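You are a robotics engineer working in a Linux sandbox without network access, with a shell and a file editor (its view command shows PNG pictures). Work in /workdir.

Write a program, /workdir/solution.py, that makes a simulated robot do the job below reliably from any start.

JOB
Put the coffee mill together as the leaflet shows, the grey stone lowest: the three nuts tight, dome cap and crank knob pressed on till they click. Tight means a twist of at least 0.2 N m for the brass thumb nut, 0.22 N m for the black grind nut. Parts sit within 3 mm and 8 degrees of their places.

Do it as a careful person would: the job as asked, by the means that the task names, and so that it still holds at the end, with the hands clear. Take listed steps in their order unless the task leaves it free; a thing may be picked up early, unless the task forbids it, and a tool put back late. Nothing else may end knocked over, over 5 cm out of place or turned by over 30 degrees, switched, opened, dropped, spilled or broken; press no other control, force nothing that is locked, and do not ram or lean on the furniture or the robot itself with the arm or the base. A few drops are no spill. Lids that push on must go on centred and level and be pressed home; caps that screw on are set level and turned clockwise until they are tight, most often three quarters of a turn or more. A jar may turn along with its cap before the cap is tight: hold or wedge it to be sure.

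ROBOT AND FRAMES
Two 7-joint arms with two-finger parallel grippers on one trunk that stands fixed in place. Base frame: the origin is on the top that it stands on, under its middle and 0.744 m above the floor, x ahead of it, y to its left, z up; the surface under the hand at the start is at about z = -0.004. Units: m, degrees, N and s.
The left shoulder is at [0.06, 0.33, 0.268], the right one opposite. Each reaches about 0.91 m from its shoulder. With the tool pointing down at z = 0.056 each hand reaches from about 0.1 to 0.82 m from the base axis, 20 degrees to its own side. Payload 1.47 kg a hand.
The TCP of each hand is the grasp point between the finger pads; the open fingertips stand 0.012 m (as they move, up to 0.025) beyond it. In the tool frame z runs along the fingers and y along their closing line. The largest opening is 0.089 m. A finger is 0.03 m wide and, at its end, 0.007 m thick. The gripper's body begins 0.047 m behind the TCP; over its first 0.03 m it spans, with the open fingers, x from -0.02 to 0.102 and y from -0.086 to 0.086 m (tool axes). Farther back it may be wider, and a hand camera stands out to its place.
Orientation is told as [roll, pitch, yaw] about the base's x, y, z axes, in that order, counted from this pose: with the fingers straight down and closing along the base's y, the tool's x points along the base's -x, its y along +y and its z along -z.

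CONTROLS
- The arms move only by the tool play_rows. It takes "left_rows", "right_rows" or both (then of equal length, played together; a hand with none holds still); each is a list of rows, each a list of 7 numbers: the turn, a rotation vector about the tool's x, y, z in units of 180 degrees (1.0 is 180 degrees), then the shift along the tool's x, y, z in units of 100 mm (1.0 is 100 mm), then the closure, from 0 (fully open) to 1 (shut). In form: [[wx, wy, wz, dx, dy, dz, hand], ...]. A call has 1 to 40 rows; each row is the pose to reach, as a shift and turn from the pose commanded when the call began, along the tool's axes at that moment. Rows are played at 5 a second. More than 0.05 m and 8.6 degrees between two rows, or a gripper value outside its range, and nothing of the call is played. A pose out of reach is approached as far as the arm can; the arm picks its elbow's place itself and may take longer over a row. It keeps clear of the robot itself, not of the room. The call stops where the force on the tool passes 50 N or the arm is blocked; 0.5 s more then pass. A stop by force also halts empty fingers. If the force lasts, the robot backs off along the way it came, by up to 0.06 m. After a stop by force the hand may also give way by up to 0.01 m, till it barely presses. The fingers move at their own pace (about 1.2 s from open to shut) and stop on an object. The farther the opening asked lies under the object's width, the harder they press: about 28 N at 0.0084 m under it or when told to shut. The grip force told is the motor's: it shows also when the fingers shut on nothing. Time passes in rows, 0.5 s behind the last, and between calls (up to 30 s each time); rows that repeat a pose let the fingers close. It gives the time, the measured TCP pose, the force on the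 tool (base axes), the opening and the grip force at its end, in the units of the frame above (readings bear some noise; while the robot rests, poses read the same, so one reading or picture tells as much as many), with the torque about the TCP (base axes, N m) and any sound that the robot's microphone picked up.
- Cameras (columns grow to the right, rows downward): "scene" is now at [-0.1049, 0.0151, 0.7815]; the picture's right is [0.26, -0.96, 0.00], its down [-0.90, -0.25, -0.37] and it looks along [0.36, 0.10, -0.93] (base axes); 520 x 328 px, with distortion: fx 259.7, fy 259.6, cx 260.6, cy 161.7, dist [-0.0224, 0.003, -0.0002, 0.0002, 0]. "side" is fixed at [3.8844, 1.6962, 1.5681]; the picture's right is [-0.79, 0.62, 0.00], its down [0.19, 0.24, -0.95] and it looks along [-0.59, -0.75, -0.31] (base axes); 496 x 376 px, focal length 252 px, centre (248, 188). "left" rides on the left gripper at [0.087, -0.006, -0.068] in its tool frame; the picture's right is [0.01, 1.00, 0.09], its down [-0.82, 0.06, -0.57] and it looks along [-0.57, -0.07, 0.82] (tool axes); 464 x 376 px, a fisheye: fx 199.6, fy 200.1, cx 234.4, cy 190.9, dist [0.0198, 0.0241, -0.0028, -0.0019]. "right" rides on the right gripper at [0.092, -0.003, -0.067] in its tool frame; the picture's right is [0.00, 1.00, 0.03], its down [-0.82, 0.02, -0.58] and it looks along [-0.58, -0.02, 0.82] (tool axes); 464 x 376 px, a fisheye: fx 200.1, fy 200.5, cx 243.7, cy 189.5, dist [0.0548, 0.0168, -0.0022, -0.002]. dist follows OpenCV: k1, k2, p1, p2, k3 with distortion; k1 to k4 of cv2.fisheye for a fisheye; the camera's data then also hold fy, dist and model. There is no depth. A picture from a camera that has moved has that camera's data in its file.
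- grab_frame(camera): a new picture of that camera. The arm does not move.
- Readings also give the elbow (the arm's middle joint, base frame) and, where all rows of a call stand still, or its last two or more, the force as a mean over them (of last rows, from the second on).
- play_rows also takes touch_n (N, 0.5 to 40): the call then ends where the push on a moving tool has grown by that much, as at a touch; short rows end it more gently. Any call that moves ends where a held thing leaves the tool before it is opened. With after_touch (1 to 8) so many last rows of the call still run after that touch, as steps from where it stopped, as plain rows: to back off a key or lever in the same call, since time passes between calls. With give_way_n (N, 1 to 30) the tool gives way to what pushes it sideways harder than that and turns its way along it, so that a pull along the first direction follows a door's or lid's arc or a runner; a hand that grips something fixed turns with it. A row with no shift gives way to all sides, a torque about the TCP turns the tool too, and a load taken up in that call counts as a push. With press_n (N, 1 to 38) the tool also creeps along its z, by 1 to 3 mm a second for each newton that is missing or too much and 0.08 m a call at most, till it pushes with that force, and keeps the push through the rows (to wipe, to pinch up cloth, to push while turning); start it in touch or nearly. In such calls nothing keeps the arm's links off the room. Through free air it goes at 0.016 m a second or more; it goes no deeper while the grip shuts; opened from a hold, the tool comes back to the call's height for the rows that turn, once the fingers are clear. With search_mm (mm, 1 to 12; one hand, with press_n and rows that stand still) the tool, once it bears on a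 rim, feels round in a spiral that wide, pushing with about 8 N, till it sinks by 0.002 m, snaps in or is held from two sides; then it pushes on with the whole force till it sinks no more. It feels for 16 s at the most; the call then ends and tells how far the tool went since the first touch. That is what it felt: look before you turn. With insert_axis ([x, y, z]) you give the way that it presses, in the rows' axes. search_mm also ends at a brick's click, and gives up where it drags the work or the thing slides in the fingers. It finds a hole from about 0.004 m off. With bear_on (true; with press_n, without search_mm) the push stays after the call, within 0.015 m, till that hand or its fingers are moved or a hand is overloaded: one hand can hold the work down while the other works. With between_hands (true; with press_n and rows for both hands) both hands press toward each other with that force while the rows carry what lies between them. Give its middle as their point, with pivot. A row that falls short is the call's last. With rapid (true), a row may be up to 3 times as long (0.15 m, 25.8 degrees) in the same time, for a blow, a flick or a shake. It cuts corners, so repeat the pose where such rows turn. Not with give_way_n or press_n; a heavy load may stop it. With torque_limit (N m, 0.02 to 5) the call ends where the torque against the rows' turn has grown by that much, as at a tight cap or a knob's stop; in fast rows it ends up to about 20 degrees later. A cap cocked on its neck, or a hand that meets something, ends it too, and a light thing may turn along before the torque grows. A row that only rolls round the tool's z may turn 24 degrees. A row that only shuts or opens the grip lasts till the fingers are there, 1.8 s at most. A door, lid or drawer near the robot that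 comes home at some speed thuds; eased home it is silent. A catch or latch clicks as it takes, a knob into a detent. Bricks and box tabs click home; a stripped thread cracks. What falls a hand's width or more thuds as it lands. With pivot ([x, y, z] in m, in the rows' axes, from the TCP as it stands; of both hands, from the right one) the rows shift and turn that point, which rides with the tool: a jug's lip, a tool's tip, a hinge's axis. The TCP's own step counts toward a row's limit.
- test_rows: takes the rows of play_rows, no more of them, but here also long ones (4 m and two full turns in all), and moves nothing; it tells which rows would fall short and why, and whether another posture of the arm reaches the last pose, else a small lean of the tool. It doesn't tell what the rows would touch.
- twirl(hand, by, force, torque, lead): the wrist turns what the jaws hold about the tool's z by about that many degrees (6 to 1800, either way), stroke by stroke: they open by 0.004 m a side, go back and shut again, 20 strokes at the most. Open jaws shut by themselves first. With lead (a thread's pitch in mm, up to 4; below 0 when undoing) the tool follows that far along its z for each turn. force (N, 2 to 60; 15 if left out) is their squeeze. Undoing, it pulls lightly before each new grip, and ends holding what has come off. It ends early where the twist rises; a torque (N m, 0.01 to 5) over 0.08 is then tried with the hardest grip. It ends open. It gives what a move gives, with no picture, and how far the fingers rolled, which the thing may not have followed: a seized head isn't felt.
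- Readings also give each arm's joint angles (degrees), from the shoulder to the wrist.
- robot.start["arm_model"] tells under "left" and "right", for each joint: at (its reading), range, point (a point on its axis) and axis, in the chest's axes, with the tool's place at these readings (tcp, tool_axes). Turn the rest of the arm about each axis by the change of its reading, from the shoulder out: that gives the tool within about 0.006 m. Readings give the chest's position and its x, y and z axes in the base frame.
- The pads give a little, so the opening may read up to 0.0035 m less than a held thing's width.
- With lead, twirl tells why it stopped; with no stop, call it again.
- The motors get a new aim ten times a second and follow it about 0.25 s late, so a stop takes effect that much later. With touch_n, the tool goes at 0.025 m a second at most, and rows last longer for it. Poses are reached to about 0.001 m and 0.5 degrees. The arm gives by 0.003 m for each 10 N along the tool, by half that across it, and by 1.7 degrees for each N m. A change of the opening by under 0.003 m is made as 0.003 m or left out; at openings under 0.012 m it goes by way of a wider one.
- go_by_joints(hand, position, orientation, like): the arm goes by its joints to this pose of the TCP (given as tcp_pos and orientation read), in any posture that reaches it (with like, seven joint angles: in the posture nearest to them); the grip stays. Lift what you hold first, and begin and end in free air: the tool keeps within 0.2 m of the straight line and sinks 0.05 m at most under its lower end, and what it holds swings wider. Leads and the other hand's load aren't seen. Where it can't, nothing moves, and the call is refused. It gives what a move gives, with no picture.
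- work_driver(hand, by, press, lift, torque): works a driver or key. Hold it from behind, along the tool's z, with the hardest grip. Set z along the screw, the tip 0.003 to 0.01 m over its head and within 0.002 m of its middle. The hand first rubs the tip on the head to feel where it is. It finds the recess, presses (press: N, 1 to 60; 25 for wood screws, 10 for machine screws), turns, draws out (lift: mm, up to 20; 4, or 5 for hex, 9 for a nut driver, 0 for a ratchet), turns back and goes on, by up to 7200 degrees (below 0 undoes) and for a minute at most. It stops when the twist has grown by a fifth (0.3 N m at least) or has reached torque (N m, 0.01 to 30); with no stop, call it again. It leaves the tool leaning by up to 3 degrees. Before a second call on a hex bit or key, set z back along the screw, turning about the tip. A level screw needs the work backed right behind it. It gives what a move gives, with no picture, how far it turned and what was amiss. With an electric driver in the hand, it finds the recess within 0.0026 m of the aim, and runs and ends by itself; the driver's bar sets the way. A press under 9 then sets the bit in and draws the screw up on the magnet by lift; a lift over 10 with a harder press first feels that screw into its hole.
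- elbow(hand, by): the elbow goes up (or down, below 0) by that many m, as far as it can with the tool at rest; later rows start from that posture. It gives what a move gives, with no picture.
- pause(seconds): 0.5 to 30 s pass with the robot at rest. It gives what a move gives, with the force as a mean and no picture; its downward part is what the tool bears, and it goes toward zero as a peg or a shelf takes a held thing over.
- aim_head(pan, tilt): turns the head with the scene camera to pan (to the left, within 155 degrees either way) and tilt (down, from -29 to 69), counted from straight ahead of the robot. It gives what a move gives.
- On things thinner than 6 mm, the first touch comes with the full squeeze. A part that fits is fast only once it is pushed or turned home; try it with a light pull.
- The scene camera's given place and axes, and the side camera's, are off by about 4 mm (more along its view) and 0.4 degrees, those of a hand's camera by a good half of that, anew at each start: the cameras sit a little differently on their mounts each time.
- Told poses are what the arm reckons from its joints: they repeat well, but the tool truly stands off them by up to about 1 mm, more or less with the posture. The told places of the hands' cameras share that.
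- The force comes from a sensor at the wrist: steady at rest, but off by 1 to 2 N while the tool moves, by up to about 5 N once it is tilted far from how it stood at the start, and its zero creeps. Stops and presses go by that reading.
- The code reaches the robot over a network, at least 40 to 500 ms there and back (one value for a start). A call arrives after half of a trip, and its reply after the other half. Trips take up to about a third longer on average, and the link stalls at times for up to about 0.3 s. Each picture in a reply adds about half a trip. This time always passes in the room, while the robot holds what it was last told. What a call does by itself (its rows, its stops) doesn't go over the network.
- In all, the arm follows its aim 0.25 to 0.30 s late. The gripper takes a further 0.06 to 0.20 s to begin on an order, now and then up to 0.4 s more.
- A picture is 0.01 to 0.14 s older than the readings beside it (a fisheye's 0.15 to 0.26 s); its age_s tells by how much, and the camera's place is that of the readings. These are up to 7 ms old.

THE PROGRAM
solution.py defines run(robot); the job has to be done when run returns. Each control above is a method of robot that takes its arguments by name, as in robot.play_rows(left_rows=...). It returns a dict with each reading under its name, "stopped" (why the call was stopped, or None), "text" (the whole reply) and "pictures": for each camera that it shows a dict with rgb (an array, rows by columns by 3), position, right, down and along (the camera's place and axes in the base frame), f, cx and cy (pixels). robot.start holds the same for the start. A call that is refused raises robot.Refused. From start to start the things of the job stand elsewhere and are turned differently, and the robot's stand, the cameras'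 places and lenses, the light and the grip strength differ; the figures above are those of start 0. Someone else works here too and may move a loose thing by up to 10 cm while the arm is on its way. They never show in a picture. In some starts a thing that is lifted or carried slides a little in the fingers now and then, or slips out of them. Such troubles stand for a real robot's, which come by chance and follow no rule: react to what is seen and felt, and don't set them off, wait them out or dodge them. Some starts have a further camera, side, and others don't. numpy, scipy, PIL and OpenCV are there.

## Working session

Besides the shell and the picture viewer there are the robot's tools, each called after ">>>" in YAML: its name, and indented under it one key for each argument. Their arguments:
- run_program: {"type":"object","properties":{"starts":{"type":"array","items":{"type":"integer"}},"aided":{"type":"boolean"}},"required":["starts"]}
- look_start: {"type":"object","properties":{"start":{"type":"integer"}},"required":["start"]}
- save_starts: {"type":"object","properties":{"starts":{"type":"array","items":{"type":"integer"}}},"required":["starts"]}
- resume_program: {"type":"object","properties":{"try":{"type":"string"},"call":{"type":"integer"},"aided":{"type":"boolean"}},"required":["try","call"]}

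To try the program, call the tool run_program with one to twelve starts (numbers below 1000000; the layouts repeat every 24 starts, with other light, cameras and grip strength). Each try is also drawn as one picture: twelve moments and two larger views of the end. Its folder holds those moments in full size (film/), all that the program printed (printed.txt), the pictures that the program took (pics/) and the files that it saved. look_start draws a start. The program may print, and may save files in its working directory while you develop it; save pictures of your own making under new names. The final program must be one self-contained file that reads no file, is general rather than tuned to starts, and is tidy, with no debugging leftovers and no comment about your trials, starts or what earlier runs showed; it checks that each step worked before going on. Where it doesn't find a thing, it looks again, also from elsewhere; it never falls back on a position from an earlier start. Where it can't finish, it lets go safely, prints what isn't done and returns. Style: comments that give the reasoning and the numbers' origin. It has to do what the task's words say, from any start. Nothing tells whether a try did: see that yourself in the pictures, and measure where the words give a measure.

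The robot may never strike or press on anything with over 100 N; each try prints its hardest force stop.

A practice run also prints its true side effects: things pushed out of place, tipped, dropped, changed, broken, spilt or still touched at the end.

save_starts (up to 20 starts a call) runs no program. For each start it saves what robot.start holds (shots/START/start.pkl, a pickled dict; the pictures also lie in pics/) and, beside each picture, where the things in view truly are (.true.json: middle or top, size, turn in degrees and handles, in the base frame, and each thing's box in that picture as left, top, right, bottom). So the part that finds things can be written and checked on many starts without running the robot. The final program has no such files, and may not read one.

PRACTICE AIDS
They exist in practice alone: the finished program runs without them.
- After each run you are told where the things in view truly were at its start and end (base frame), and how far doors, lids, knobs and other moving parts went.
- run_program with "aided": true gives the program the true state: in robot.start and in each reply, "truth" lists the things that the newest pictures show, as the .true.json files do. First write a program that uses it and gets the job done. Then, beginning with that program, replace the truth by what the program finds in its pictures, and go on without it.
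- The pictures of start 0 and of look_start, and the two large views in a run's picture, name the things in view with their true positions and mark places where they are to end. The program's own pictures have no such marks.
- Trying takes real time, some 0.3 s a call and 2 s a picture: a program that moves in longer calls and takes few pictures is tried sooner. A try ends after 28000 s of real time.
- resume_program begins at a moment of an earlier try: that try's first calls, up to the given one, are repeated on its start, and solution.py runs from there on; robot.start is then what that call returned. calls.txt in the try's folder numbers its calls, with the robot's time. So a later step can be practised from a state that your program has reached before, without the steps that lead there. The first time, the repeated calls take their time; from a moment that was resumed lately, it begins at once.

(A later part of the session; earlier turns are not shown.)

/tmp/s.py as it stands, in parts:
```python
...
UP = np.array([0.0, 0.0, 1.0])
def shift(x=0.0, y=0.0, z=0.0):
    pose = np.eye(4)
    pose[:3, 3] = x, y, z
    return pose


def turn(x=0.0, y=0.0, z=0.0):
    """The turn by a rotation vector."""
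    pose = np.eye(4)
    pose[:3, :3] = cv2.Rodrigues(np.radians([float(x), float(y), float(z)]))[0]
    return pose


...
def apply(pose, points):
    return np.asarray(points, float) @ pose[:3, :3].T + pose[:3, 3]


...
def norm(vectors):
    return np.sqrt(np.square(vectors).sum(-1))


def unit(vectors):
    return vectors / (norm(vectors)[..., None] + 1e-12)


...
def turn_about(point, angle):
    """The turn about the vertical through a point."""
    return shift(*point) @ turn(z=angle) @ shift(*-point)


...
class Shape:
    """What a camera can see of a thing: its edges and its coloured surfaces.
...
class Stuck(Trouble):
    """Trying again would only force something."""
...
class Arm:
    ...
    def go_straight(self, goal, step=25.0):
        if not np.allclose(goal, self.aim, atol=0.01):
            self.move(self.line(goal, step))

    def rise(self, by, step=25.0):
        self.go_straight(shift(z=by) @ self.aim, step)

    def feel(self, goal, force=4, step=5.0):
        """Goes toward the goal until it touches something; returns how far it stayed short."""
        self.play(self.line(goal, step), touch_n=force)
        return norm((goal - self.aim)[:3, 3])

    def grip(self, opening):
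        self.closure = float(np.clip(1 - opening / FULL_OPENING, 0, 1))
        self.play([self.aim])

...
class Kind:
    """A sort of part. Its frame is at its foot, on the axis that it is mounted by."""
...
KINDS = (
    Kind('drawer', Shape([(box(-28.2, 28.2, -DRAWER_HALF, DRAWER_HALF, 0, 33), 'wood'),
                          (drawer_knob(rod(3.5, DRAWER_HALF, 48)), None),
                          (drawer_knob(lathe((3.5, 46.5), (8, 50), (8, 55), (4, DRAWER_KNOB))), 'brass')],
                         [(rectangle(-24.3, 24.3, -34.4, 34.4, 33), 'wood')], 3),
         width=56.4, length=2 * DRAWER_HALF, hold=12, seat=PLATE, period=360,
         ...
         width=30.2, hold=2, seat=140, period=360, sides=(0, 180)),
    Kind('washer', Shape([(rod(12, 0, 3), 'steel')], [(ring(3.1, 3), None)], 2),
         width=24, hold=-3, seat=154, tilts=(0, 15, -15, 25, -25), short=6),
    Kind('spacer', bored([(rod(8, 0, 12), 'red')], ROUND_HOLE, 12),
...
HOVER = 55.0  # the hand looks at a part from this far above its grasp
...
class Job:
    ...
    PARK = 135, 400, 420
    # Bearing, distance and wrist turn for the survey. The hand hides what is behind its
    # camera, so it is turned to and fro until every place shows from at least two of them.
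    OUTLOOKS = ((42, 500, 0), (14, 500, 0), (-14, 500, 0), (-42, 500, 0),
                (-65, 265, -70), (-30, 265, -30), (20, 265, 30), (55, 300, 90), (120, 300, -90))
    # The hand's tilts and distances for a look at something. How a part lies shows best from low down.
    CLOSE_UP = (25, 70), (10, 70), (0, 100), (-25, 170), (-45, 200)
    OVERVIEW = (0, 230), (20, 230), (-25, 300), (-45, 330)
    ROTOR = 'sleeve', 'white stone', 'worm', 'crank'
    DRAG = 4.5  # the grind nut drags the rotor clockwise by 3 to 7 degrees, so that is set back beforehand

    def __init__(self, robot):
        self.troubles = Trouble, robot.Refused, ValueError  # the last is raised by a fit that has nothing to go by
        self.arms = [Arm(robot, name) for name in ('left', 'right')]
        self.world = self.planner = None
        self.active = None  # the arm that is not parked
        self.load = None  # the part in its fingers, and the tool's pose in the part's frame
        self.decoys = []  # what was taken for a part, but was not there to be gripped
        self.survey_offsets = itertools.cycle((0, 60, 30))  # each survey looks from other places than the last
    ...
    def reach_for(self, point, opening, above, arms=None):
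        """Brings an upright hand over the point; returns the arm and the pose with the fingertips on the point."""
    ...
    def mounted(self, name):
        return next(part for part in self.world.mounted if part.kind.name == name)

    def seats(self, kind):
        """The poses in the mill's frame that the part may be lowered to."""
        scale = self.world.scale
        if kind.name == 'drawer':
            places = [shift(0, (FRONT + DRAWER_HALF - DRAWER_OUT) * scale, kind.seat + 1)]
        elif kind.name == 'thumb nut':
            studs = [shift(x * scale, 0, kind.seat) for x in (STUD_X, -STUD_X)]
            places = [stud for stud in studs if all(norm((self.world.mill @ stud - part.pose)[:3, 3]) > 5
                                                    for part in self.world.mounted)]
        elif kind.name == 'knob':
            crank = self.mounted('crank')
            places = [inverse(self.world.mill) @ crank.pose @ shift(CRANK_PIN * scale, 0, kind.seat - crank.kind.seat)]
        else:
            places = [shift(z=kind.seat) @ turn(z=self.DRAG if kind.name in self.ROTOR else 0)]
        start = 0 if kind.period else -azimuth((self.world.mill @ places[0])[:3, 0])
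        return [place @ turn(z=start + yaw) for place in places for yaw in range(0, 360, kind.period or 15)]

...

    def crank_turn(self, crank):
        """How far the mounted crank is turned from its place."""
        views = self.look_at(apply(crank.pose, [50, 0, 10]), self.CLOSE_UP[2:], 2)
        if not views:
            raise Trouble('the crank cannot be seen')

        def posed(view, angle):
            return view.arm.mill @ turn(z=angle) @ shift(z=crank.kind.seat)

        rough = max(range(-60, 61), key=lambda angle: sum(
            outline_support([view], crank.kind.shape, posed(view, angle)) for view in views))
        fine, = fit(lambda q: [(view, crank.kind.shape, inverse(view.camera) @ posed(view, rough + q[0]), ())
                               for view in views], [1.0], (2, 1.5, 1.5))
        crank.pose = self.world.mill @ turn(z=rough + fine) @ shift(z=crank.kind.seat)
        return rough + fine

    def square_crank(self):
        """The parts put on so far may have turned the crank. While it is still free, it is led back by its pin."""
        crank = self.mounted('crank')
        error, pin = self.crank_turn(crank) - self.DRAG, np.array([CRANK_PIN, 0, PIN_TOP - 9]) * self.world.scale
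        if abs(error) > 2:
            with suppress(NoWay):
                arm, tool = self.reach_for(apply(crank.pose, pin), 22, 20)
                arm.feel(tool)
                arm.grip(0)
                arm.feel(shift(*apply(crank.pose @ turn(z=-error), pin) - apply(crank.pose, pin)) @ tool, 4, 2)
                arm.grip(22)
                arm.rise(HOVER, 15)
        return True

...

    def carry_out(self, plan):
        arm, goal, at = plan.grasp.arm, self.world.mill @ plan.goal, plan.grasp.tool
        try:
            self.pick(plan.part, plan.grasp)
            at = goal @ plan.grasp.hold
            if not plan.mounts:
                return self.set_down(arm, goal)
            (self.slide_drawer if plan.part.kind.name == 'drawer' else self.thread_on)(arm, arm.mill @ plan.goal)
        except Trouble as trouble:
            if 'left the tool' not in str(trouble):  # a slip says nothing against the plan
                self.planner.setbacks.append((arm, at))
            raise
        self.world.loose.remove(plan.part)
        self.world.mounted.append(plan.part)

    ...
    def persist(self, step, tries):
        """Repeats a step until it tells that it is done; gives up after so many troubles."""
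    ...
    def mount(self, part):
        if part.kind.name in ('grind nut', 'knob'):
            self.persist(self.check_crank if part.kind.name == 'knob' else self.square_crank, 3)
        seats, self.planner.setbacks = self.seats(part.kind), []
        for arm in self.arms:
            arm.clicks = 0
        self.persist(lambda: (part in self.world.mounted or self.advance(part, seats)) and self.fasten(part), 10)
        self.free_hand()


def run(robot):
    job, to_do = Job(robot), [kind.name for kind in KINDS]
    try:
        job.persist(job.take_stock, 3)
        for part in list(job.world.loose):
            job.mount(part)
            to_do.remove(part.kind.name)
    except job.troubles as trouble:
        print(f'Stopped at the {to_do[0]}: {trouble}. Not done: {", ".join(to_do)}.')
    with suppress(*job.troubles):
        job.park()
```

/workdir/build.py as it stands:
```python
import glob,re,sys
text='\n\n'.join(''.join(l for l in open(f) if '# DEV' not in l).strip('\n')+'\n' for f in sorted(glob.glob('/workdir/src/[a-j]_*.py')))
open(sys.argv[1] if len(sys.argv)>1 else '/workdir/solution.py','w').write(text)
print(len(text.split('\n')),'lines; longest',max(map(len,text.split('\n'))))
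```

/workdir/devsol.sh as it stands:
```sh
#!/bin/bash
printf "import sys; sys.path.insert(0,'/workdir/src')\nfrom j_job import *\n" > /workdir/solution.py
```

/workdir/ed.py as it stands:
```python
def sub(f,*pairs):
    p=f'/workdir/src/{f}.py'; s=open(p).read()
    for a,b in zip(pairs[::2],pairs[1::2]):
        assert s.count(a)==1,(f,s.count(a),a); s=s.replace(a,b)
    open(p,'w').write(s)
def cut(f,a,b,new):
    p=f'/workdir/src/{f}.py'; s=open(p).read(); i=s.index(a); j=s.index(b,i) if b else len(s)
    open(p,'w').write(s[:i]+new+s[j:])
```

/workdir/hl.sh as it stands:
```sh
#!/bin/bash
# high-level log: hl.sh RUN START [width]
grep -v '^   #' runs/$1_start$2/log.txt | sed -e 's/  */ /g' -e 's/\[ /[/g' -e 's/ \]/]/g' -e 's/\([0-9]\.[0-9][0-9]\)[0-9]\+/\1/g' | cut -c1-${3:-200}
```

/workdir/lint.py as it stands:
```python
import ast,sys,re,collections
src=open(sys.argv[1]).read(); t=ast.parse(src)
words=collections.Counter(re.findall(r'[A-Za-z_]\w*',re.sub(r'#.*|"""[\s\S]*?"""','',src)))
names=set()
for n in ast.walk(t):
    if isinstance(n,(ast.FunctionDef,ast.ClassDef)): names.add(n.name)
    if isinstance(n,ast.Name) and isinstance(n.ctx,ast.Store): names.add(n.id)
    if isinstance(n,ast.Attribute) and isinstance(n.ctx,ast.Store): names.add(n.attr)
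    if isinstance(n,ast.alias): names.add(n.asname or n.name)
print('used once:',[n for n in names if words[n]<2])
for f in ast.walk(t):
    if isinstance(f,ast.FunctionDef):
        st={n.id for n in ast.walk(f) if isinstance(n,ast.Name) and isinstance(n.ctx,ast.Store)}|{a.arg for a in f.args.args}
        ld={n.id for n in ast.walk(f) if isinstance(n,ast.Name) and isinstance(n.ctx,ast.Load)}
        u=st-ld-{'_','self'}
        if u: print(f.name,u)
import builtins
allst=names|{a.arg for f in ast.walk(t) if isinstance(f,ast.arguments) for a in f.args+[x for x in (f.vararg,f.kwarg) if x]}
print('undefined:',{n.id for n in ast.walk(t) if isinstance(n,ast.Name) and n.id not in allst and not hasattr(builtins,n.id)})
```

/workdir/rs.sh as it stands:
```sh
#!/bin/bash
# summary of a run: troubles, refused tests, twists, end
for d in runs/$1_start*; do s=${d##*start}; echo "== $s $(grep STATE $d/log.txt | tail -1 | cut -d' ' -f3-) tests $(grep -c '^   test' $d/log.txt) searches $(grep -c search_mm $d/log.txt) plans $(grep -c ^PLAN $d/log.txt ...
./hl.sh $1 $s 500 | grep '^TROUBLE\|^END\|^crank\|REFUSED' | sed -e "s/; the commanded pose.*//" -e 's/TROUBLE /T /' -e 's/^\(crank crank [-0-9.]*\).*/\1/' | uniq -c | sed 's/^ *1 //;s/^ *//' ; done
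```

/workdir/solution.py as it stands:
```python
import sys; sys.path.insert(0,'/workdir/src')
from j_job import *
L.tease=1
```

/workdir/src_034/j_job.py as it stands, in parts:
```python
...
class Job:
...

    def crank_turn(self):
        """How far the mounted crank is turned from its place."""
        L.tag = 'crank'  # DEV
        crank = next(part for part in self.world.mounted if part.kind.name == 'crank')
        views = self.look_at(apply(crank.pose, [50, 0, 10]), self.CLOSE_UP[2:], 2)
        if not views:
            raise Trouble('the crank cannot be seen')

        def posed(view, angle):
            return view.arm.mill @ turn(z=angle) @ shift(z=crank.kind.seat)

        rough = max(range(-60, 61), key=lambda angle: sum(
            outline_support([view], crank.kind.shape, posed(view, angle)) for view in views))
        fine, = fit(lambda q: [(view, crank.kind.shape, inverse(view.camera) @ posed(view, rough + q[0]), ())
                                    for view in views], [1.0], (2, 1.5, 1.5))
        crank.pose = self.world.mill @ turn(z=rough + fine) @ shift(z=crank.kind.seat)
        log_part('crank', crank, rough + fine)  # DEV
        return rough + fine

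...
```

```bash
cd /workdir && python - <<'E'
from ed import *
cut('j_job','    def square_crank(self):','    def carry_out(self, plan):','''    def wind_crank(self, angle):
        """Turns the crank by its knob. It goes stiffly, and the hand lags by about 0.5 mm for each newton."""
        L.tag = 'wind'  # DEV
        knob = self.mounted('knob')
        knob.pose = self.world.mill @ self.seats(knob.kind)[0]
        arm, tool = self.reach_for(apply(knob.pose, UP * knob.kind.hold), knob.kind.width + 16, 25)
        arm.feel(tool)
        arm.grip(0)
        way, gripped = (turn_about(self.world.mill[:3, 3], angle) @ tool - tool)[:3, 3], arm.tool
        ordered = gone = 0.0
        while gone < norm(way) - 0.3 and ordered < gone + 8:
            ordered += np.clip(norm(way) - gone, 1.1, 3)
            arm.go_straight(shift(*unit(way) * ordered) @ tool, 1.6)
            gone = unit(way) @ (arm.tool - gripped)[:3, 3]
        arm.grip(knob.kind.width + 16)
        arm.rise(HOVER, 15)

    def square_crank(self):
        """Brings the knob to its place: 2.2 degrees of the crank would put it 3 mm off."""
        angle = self.crank_turn()
        for _ in range(3):
            if abs(angle) > 1:
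                self.wind_crank(-angle)
                angle = self.crank_turn()
        if abs(angle) > 2.2:
            raise Stuck(f'it stays turned by {angle:.0f} degrees')
        return True

''')
sub('j_job','''        if part.kind.name in ('grind nut', 'knob'):
            self.persist(self.check_crank if part.kind.name == 'knob' else self.square_crank, 3)
''','''        if part.kind.name == 'knob':  # its pin has moved with the grind nut
            self.persist(lambda: self.crank_turn() is not None, 3)
''',
'''    def crank_turn(self, crank):
        """How far the mounted crank is turned from its place."""
        L.tag = 'crank'  # DEV
''','''    def crank_turn(self):
        """Measures how far the mounted crank is turned from its place."""
        L.tag = 'crank'  # DEV
        crank = self.mounted('crank')
''',
"[kind.name for kind in KINDS]\n","[kind.name for kind in KINDS] + ['setting of the crank']\n",
'''            to_do.remove(part.kind.name)
''','''            to_do.remove(part.kind.name)
        job.persist(job.square_crank, 3)
''',
'''    ROTOR = 'sleeve', 'white stone', 'worm', 'crank'
    DRAG = 4.5  # the grind nut drags the rotor clockwise by 3 to 7 degrees, so that is set back beforehand
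''','''    # As it gets tight, the grind nut drags the crank clockwise by some 4 degrees. The parts below follow
    # less, for the play in their square holes. Each is set back by its share beforehand.
    DRAG = {'sleeve': 2, 'white stone': 1.5, 'worm': 3, 'crank': 4}
''',
"turn(z=self.DRAG if kind.name in self.ROTOR else 0)","turn(z=self.DRAG.get(kind.name, 0))")
sub('e_parts',"tilts=(0, 15, -15, 25, -25), short=6),","tilts=(0, 15, -15, 25, -25), short=17),",
'''    Kind('washer', Shape(''','''    # Held, the thin washer would wedge on the thread's start, 11 mm above its seat; let go, it slides past that.
    Kind('washer', Shape(''')
E
./devsol.sh; python build.py /tmp/s.py; python lint.py /tmp/s.py
```

```text
2278 lines; longest 120
used once: []
undefined: {'trouble', 'refusal'}
```

>>> run_program:
  starts: [240,242,251,252,254,256,259,261]
  aided: true

```text
start 240: the program ran to its end; ended at 3262 s after 2067 calls; force stops 1, the hardest at 85 N; side effects: none; picture: runs/037_start240/film.png
truly, at the start (base frame, m): grounds drawer middle [0.03, 0.136, 0.014], turned -44.0 degrees; grey bed stone middle [-0.015, -0.097, 0.005], turned 36.0 degrees; white runner stone middle [0.15, 0.463, 0.005], turned -73.0 degrees; square drive sleeve middle [0.235, 0.304, 0.046], turned 166.0 degrees; stone casing middle [0.107, -0.01, 0.015], turned 44.0 degrees; copper hopper middle [0.268, -0.068, 0.015], turned -117.0 degrees; feed worm middle [0.376, -0.141, 0.022], turned -53.0 degrees; mill crank middle [0.123, -0.185, 0.007], turned -41.0 degrees; thrust washer middle [0.256, 0.373, 0.015], turned 87.0 degrees; red spacer middle [0.41, 0.212, 0.003], turned 33.0 degrees; brass thumb nut middle [0.485, 0.557, 0.004], turned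 91.0 degrees; brass thumb nut middle [0.336, 0.452, 0.004], turned 96.0 degrees; black grind nut middle [0.22, -0.278, 0.003], turned -83.0 degrees; dome cap middle [0.09, 0.219, 0.005], turned 165.0 degrees; crank knob middle [0.323, 0.197, 0.01], turned -141.0 degrees; parts board middle [0.255, 0.423, 0.01], turned 90.0 degrees
truly, at the end (base frame, m): grounds drawer middle [0.21, 0.149, 0.022], turned 86.0 degrees; white runner stone middle [0.188, 0.151, 0.085], turned 175.0 degrees; stone casing middle [0.187, 0.151, 0.079], turned 14.0 degrees; copper hopper middle [0.187, 0.15, 0.117], turned -94.0 degrees; feed worm middle [0.188, 0.151, 0.119], turned 86.0 degrees; mill crank middle [0.189, 0.176, 0.155], turned 87.0 degrees; brass thumb nut middle [0.182, 0.079, 0.109], turned -17.0 degrees; brass thumb nut middle [0.193, 0.222, 0.109], turned 138.0 degrees; black grind nut middle [0.187, 0.151, 0.181], turned 163.0 degrees; dome cap middle [0.187, 0.151, 0.199], turned 30.0 degrees; crank knob middle [0.191, 0.23, 0.169], turned 144.0 degrees; coffee pot middle [-0.169, 0.704, 0.092], turned 105.0 degrees; nail brush middle [-0.242, -0.77, 0.012], turned 111.0 degrees

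start 242: the program ran to its end; ended at 1870 s after 1492 calls; force stops 0; side effects: none; picture: runs/037_start242/film.png
truly, at the start (base frame, m): grounds drawer middle [0.432, 0.369, 0.014], turned 53.0 degrees; grey bed stone middle [0.284, 0.393, 0.005], turned 10.0 degrees; white runner stone middle [0.188, 0.327, 0.005], turned 119.0 degrees; square drive sleeve middle [0.285, 0.066, 0.047], turned 41.0 degrees; stone casing middle [0.195, 0.246, 0.016], turned -146.0 degrees; copper hopper middle [0.56, 0.514, 0.016], turned -101.0 degrees; feed worm middle [0.201, 0.552, 0.022], turned -180.0 degrees; mill crank middle [0.405, -0.069, 0.008], turned 170.0 degrees; thrust washer middle [0.262, 0.006, 0.015], turned -119.0 degrees; red spacer middle [0.348, 0.048, 0.003], turned -135.0 degrees; brass thumb nut middle [0.104, -0.098, 0.005], turned -24.0 degrees; brass thumb nut middle [0.196, 0.145, 0.005], turned 85.0 degrees; black grind nut middle [0.441, 0.127, 0.004], turned 161.0 degrees; dome cap middle [0.503, 0.133, 0.005], turned 104.0 degrees; crank knob middle [0.481, -0.181, 0.01], turned -177.0 degrees; parts board middle [0.256, -0.045, 0.011], turned -97.0 degrees
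truly, at the end (base frame, m): grounds drawer middle [0.326, 0.224, 0.023], turned -97.0 degrees; grey bed stone middle [0.349, 0.221, 0.07], turned -96.0 degrees; white runner stone middle [0.349, 0.221, 0.087], turned 85.0 degrees; stone casing middle [0.348, 0.222, 0.081], turned -176.0 degrees; copper hopper middle [0.349, 0.221, 0.12], turned -97.0 degrees; feed worm middle [0.349, 0.222, 0.122], turned 173.0 degrees; mill crank middle [0.346, 0.196, 0.159], turned -97.0 degrees; thrust washer middle [0.349, 0.221, 0.164], turned 90.0 degrees; brass thumb nut middle [0.357, 0.294, 0.112], turned 16.0 degrees; brass thumb nut middle [0.341, 0.148, 0.112], turned -91.0 degrees; black grind nut middle [0.349, 0.221, 0.186], turned -120.0 degrees; dome cap middle [0.349, 0.221, 0.203], turned -46.0 degrees; crank knob middle [0.34, 0.141, 0.173], turned 140.0 degrees

start 251: the program ran to its end; ended at 1780 s after 1405 calls; force stops 0; side effects: none; picture: runs/037_start251/film.png
truly, at the start (base frame, m): grounds drawer middle [0.188, 0.326, 0.014], turned 83.0 degrees; grey bed stone middle [0.341, 0.675, 0.005], turned -108.0 degrees; white runner stone middle [0.18, 0.573, 0.005], turned 84.0 degrees; square drive sleeve middle [0.325, 0.049, 0.046], turned 42.0 degrees; stone casing middle [0.519, 0.158, 0.016], turned 163.0 degrees; copper hopper middle [0.518, 0.591, 0.016], turned -115.0 degrees; feed worm middle [0.382, 0.429, 0.022], turned -81.0 degrees; mill crank middle [0.548, -0.134, 0.008], turned -49.0 degrees; thrust washer middle [0.317, -0.016, 0.015], turned 65.0 degrees; red spacer middle [0.427, 0.003, 0.003], turned 105.0 degrees; brass thumb nut middle [0.112, -0.063, 0.005], turned -43.0 degrees; brass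 thumb nut middle [0.35, -0.275, 0.005], turned -85.0 degrees; black grind nut middle [0.455, -0.186, 0.004], turned -134.0 degrees; dome cap middle [0.2, -0.107, 0.005], turned 145.0 degrees; crank knob middle [0.398, -0.096, 0.011], turned -73.0 degrees; coffee pot middle [0.679, -0.338, 0.089], turned -66.0 degrees
truly, at the end (base frame, m): grounds drawer middle [0.327, 0.194, 0.023], turned -94.0 degrees; stone casing middle [0.35, 0.193, 0.079], turned -137.0 degrees; copper hopper middle [0.35, 0.192, 0.118], turned -94.0 degrees; feed worm middle [0.35, 0.192, 0.119], turned 86.0 degrees; mill crank middle [0.348, 0.167, 0.156], turned -95.0 degrees; thrust washer middle [0.35, 0.192, 0.161], turned 61.0 degrees; brass thumb nut middle [0.345, 0.121, 0.11], turned -39.0 degrees; brass thumb nut middle [0.356, 0.264, 0.11], turned 111.0 degrees; black grind nut middle [0.35, 0.192, 0.182], turned -127.0 degrees; dome cap middle [0.35, 0.192, 0.199], turned 144.0 degrees; crank knob middle [0.343, 0.113, 0.17], turned -159.0 degrees

start 252: the program ran to its end; ended at 1608 s after 1069 calls; force stops 0; side effects: none; picture: runs/037_start252/film.png
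truly, at the start (base frame, m): grounds drawer middle [0.3, 0.321, 0.017], turned 120.0 degrees; grey bed stone middle [0.529, 0.088, 0.008], turned 61.0 degrees; white runner stone middle [0.266, -0.123, 0.008], turned -2.0 degrees; square drive sleeve middle [0.265, 0.058, 0.049], turned -11.0 degrees; stone casing middle [0.431, 0.38, 0.018], turned 76.0 degrees; copper hopper middle [0.698, 0.236, 0.018], turned 164.0 degrees; feed worm middle [0.644, 0.338, 0.025], turned -25.0 degrees; mill crank middle [0.755, 0.471, 0.01], turned 84.0 degrees; thrust washer middle [0.233, 0.008, 0.018], turned 73.0 degrees; red spacer middle [0.185, -0.19, 0.006], turned 101.0 degrees; brass thumb nut middle [0.227, -0.167, 0.007], turned 85.0 degrees; brass thumb nut middle [0.16, -0.01, 0.016], turned -38.0 degrees; black grind nut middle [0.441, 0.485, 0.006], turned -130.0 degrees; crank knob middle [0.155, 0.136, 0.013], turned 109.0 degrees; parts board middle [0.193, -0.032, 0.013], turned -130.0 degrees
truly, at the end (base frame, m): grounds drawer middle [0.379, 0.177, 0.025], turned -136.0 degrees; stone casing middle [0.394, 0.16, 0.082], turned 16.0 degrees; copper hopper middle [0.396, 0.16, 0.12], turned 44.0 degrees; feed worm middle [0.396, 0.16, 0.122], turned -136.0 degrees; mill crank middle [0.378, 0.143, 0.159], turned -136.0 degrees; brass thumb nut middle [0.344, 0.11, 0.112], turned 22.0 degrees; brass thumb nut middle [0.448, 0.21, 0.112], turned 119.0 degrees; black grind nut middle [0.396, 0.16, 0.185], turned -57.0 degrees; dome cap middle [0.396, 0.16, 0.202], turned -32.0 degrees; crank knob middle [0.338, 0.105, 0.173], turned -89.0 degrees

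start 254: the program ran to its end; ended at 1503 s after 1103 calls; force stops 0; side effects: none; picture: runs/037_start254/film.png
truly, at the start (base frame, m): grounds drawer middle [0.378, -0.009, 0.016], turned 10.0 degrees; grey bed stone middle [0.273, 0.419, 0.006], turned -116.0 degrees; white runner stone middle [0.18, 0.515, 0.006], turned 131.0 degrees; square drive sleeve middle [0.278, 0.081, 0.048], turned 99.0 degrees; stone casing middle [0.437, 0.313, 0.017], turned -123.0 degrees; copper hopper middle [0.539, 0.577, 0.017], turned -177.0 degrees; feed worm middle [0.473, 0.208, 0.024], turned -161.0 degrees; mill crank middle [0.468, 0.451, 0.009], turned 48.0 degrees; thrust washer middle [0.251, 0.012, 0.017], turned 86.0 degrees; red spacer middle [0.325, -0.23, 0.004], turned -53.0 degrees; brass thumb nut middle [0.122, 0.119, 0.006], turned -43.0 degrees; brass thumb nut middle [0.362, 0.126, 0.014], turned -56.0 degrees; black grind nut middle [0.267, -0.246, 0.005], turned 65.0 degrees; dome cap middle [0.488, 0.097, 0.006], turned -162.0 degrees; crank knob middle [0.444, -0.059, 0.012], turned -15.0 degrees; coffee pot middle [0.618, -0.248, 0.093], turned -59.0 degrees
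truly, at the end (base frame, m): grounds drawer middle [0.305, 0.237, 0.024], turned -96.0 degrees; white runner stone middle [0.329, 0.234, 0.088], turned 86.0 degrees; stone casing middle [0.329, 0.234, 0.082], turned 117.0 degrees; copper hopper middle [0.329, 0.234, 0.12], turned -95.0 degrees; feed worm middle [0.329, 0.235, 0.122], turned 175.0 degrees; mill crank middle [0.327, 0.209, 0.159], turned -95.0 degrees; thrust washer middle [0.329, 0.235, 0.164], turned 105.0 degrees; brass thumb nut middle [0.322, 0.162, 0.112], turned -83.0 degrees; brass thumb nut middle [0.335, 0.308, 0.112], turned 137.0 degrees; black grind nut middle [0.328, 0.235, 0.186], turned 71.0 degrees; dome cap middle [0.328, 0.235, 0.203], turned 123.0 degrees; crank knob middle [0.321, 0.154, 0.174], turned 165.0 degrees

start 256: the program ran to its end; ended at 2723 s after 1790 calls; force stops 0; side effects: none; picture: runs/037_start256/film.png
truly, at the start (base frame, m): grounds drawer middle [0.45, 0.337, 0.012], turned 19.0 degrees; grey bed stone middle [0.538, 0.593, 0.003], turned -115.0 degrees; white runner stone middle [0.35, -0.106, 0.003], turned -38.0 degrees; square drive sleeve middle [0.21, 0.069, 0.044], turned 161.0 degrees; stone casing middle [0.537, 0.134, 0.014], turned 43.0 degrees; copper hopper middle [0.588, 0.336, 0.014], turned 41.0 degrees; feed worm middle [0.464, 0.003, 0.02], turned -126.0 degrees; mill crank middle [0.426, -0.263, 0.006], turned -131.0 degrees; thrust washer middle [0.18, 0.035, 0.013], turned 24.0 degrees; red spacer middle [0.053, 0.163, 0.001], turned -49.0 degrees; brass thumb nut middle [0.284, 0.145, 0.011], turned -64.0 degrees; brass thumb nut middle [0.166, -0.077, 0.003], turned -32.0 degrees; black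 grind nut middle [0.591, 0.46, 0.002], turned 1.0 degrees; dome cap middle [0.167, -0.146, 0.003], turned -25.0 degrees; crank knob middle [0.355, -0.002, 0.008], turned -92.0 degrees; parts board middle [0.146, -0.002, 0.008], turned -128.0 degrees
truly, at the end (base frame, m): grounds drawer middle [0.369, 0.172, 0.021], turned -131.0 degrees; grey bed stone middle [0.387, 0.157, 0.067], turned 137.0 degrees; white runner stone middle [0.35, -0.106, 0.003], turned -38.0 degrees; square drive sleeve middle [0.21, 0.069, 0.044], turned 161.0 degrees; stone casing middle [0.537, 0.134, 0.014], turned 43.0 degrees; copper hopper middle [0.588, 0.336, 0.014], turned 41.0 degrees; feed worm middle [0.464, 0.003, 0.02], turned -126.0 degrees; mill crank middle [0.426, -0.263, 0.006], turned -131.0 degrees; thrust washer middle [0.18, 0.035, 0.013], turned 24.0 degrees; red spacer middle [0.053, 0.163, 0.001], turned -49.0 degrees; brass thumb nut middle [0.284, 0.145, 0.011], turned -64.0 degrees; brass thumb nut middle [0.166, -0.077, 0.003], turned -32.0 degrees; black grind nut middle [0.591, 0.46, 0.002], turned 1.0 degrees; dome cap middle [0.167, -0.146, 0.003], turned -25.0 degrees; crank knob middle [0.355, -0.002, 0.008], turned -92.0 degrees
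Stopped at the sleeve: it was not found. Not done: sleeve, white stone, casing, hopper, thumb nut, thumb nut, worm, crank, washer, spacer, grind nut, cap, knob, setting of the crank.

start 259: the program ran to its end; ended at 2538 s after 1929 calls; force stops 0; side effects: none; picture: runs/037_start259/film.png
truly, at the start (base frame, m): grounds drawer middle [0.151, 0.089, 0.012], turned 2.0 degrees; grey bed stone middle [0.136, 0.525, 0.004], turned 101.0 degrees; white runner stone middle [0.16, 0.313, 0.004], turned -100.0 degrees; square drive sleeve middle [0.294, 0.002, 0.043], turned 178.0 degrees; stone casing middle [0.403, 0.524, 0.014], turned -8.0 degrees; copper hopper middle [0.438, 0.221, 0.014], turned -81.0 degrees; feed worm middle [0.402, 0.391, 0.02], turned 31.0 degrees; mill crank middle [0.188, -0.095, 0.006], turned 110.0 degrees; thrust washer middle [0.294, -0.067, 0.013], turned 123.0 degrees; red spacer middle [0.295, -0.163, 0.01], turned 66.0 degrees; brass thumb nut middle [0.504, -0.313, 0.003], turned -37.0 degrees; brass thumb nut middle [0.5, -0.212, 0.003], turned 47.0 degrees; black grind nut middle [0.469, 0.043, 0.002], turned 67.0 degrees; dome cap middle [0.21, -0.291, 0.004], turned 62.0 degrees; crank knob middle [0.517, -0.051, 0.008], turned -145.0 degrees; parts board middle [0.288, -0.117, 0.009], turned -90.0 degrees
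truly, at the end (base frame, m): grounds drawer middle [0.322, 0.131, 0.02], turned -88.0 degrees; stone casing middle [0.345, 0.131, 0.074], turned -6.0 degrees; copper hopper middle [0.344, 0.131, 0.111], turned 92.0 degrees; feed worm middle [0.344, 0.132, 0.112], turned -88.0 degrees; mill crank middle [0.345, 0.109, 0.147], turned -88.0 degrees; brass thumb nut middle [0.341, 0.201, 0.103], turned -5.0 degrees; brass thumb nut middle [0.347, 0.064, 0.103], turned -151.0 degrees; black grind nut middle [0.344, 0.132, 0.172], turned 18.0 degrees; dome cap middle [0.344, 0.132, 0.189], turned 139.0 degrees; crank knob middle [0.347, 0.057, 0.161], turned -154.0 degrees

start 261: the program ran to its end; ended at 1828 s after 1168 calls; force stops 0; side effects: none; picture: runs/037_start261/film.png
truly, at the start (base frame, m): grounds drawer middle [0.372, -0.021, 0.009], turned -73.0 degrees; grey bed stone middle [0.334, 0.472, 0.0], turned 99.0 degrees; white runner stone middle [0.191, 0.659, 0.0], turned -64.0 degrees; square drive sleeve middle [0.227, -0.002, 0.041], turned 103.0 degrees; stone casing middle [0.445, 0.133, 0.011], turned 52.0 degrees; copper hopper middle [0.457, 0.41, 0.011], turned -138.0 degrees; feed worm middle [0.379, 0.595, 0.017], turned 161.0 degrees; mill crank middle [0.288, 0.348, 0.003], turned -5.0 degrees; thrust washer middle [0.221, -0.068, 0.01], turned 93.0 degrees; red spacer middle [0.353, -0.242, -0.002], turned 3.0 degrees; brass thumb nut middle [0.043, -0.175, -0.001], turned 140.0 degrees; brass thumb nut middle [0.135, 0.212, -0.001], turned 40.0 degrees; black grind nut middle [0.361, -0.161, -0.002], turned 153.0 degrees; dome cap middle [0.459, -0.141, 0.0], turned 138.0 degrees; crank knob middle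 [0.1, -0.105, 0.005], turned 89.0 degrees; parts board middle [0.229, -0.118, 0.005], turned -84.0 degrees
truly, at the end (base frame, m): grounds drawer middle [0.27, 0.179, 0.017], turned -95.0 degrees; stone casing middle [0.294, 0.177, 0.074], turned 113.0 degrees; copper hopper middle [0.294, 0.177, 0.112], turned -95.0 degrees; feed worm middle [0.293, 0.177, 0.114], turned 84.0 degrees; mill crank middle [0.29, 0.152, 0.15], turned -97.0 degrees; thrust washer middle [0.293, 0.177, 0.156], turned -111.0 degrees; brass thumb nut middle [0.299, 0.249, 0.104], turned -116.0 degrees; brass thumb nut middle [0.287, 0.105, 0.104], turned 14.0 degrees; black grind nut middle [0.293, 0.177, 0.177], turned 40.0 degrees; dome cap middle [0.293, 0.177, 0.194], turned 152.0 degrees; crank knob middle [0.284, 0.098, 0.165], turned -6.0 degrees
```

```bash
cd /workdir && ./rs.sh 037 | grep -v ^END | cut -c1-220 | head -60; grep sleeve runs/037_start256/log.txt | head -20 | cut -c1-220
```

```text
== 240 1972 mounted 15 t3139.6 r3123 cpu190 tests 36 searches 4 plans 25
T confirm sleeve Trouble('stopped in row 6 (left hand): the force on the tool passed its limit at 85 N (the readings are from after the stop)
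T pick sleeve Moved('it is no longer there')
T put thumb nut NoWay(Refused('it found no way there; nothing moved'))
crank crank -8.89
T pick knob Moved('it lies otherwise')
crank crank -10.04
crank crank 1.34
crank crank -3.18
crank crank -0.11
== 242 1451 mounted 15 t1834.0 r2150 cpu225 tests 7 searches 3 plans 27
T pick worm Trouble('stopped in row 4 (left hand): the held thing left the tool
T put worm Trouble('stopped (left hand): the held thing left the tool
T pick worm Moved('it lies otherwise')
T pick crank Trouble('stopped in row 4 (right hand): the held thing left the tool
T put grind nut Trouble('stopped in row 6 (left hand): the held thing left the tool
crank crank -5.95
crank crank -2.86
crank crank 0.96
== 251 1387 mounted 15 t1761.7 r1927 cpu109 tests 2 searches 3 plans 21
T put drawer Trouble('the arm fell short')
T put grey stone Trouble('stopped in row 2 (left hand): the held thing left the tool
T put grey stone Trouble('stopped (left hand): the held thing left the tool
T put grey stone Trouble('no hand can bring it to its place')
T pick casing Moved('it is no longer there')
T pick worm Trouble('stopped in row 4 (left hand): the held thing left the tool
crank crank -0.83
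crank crank 0.10
== 252 1024 mounted 15 t1558.3 r1803 cpu79 tests 0 searches 6 plans 16
crank crank -2.49
crank crank -2.07
crank crank 0.39
== 254 1061 mounted 15 t1463.4 r1622 cpu90 tests 0 searches 4 plans 17
crank crank -7.57
crank crank -5.69
crank crank 0.10
== 256 806 mounted 2 t1221.3 r1429 cpu387 tests 1 searches 0 plans 5
T pick thumb nut Moved('it is not between the fingers')
T pick drawer Moved('it is no longer there')
4 T confirm sleeve Trouble('no hand can bring it to its place')
T confirm sleeve Trouble('it was not found')
T confirm sleeve Trouble('no hand can bring it to its place')
T confirm sleeve Trouble('it was not found')
2 T confirm sleeve Trouble('no hand can bring it to its place')
T confirm sleeve Trouble('it was not found')
== 259 1912 mounted 15 t2517.3 r2671 cpu148 tests 22 searches 12 plans 35
T put drawer Trouble('it does not go into its slot')
T put grey stone Trouble('stopped (left hand): the held thing left the tool
T set sleeve Trouble('stopped in row 2 (right hand): the arm was blocked
2 T pick sleeve Moved('it lies otherwise')
T put white stone Trouble('it does not go down to its seat')
T pick casing Trouble('stopped in row 3 (left hand): the held thing left the tool
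T put thumb nut Trouble('stopped in row 4 (right hand): the held thing left the tool
4 T pick washer Trouble('the hand met something on its way down')
4 T pick cap NoWay(Refused('it found no way there; nothing moved'))
crank crank -0.53
crank crank 0.04
== 261 1151 mounted 15 t1804.6 r1999 cpu99 tests 0 searches 4 plans 20
crank crank -2.90
crank crank -0.97
seen sleeve 0.44 [210.  70.  44.] err[-0.31  0.5  -0.1 ] yaw -1 lean 0/0
guess sleeve 0.44 [210.  70.  44.] err[-0.31  0.5  -0.1 ] yaw -1 lean 0/0
   #280 view 52 right confirm sleeve
   #288 view 53 right confirm sleeve
close sleeve 0.20 [210.  69.  44.] err[-0.21 -0.37 -0.1 ] yaw 2 lean 0/0
guess sleeve 0.06 [200.  57.   9.] err[ -9.8  -12.4  -34.92] yaw -19 lean 90/0
guess sleeve 0.44 [210.  70.  44.] err[-0.31  0.5  -0.1 ] yaw -1 lean 0/0
   #293 view 54 right confirm sleeve
   #301 view 55 right confirm sleeve
close sleeve 0.20 [210.  69.  44.] err[-0.26 -0.45 -0.1 ] yaw 2 lean 0/0
guess sleeve 0.24 [766. -48.  35.] err[ 555.95 -117.37   -8.56] yaw -38 lean 0/0
close sleeve 0.12 [760. -57.   1.] err[ 549.76 -125.81  -43.38] yaw -26 lean 90/0
guess sleeve 0.13 [818.  -2.   1.] err[607.66 -70.69 -43.38] yaw -36 lean 90/0
   #816 view 117 left find sleeve
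   #819 view 118 left find sleeve
   #822 view 119 left find sleeve
   #825 view 120 left find sleeve
   #829 view 121 left find sleeve
   #832 view 122 left find sleeve
   #835 view 123 left find sleeve
```

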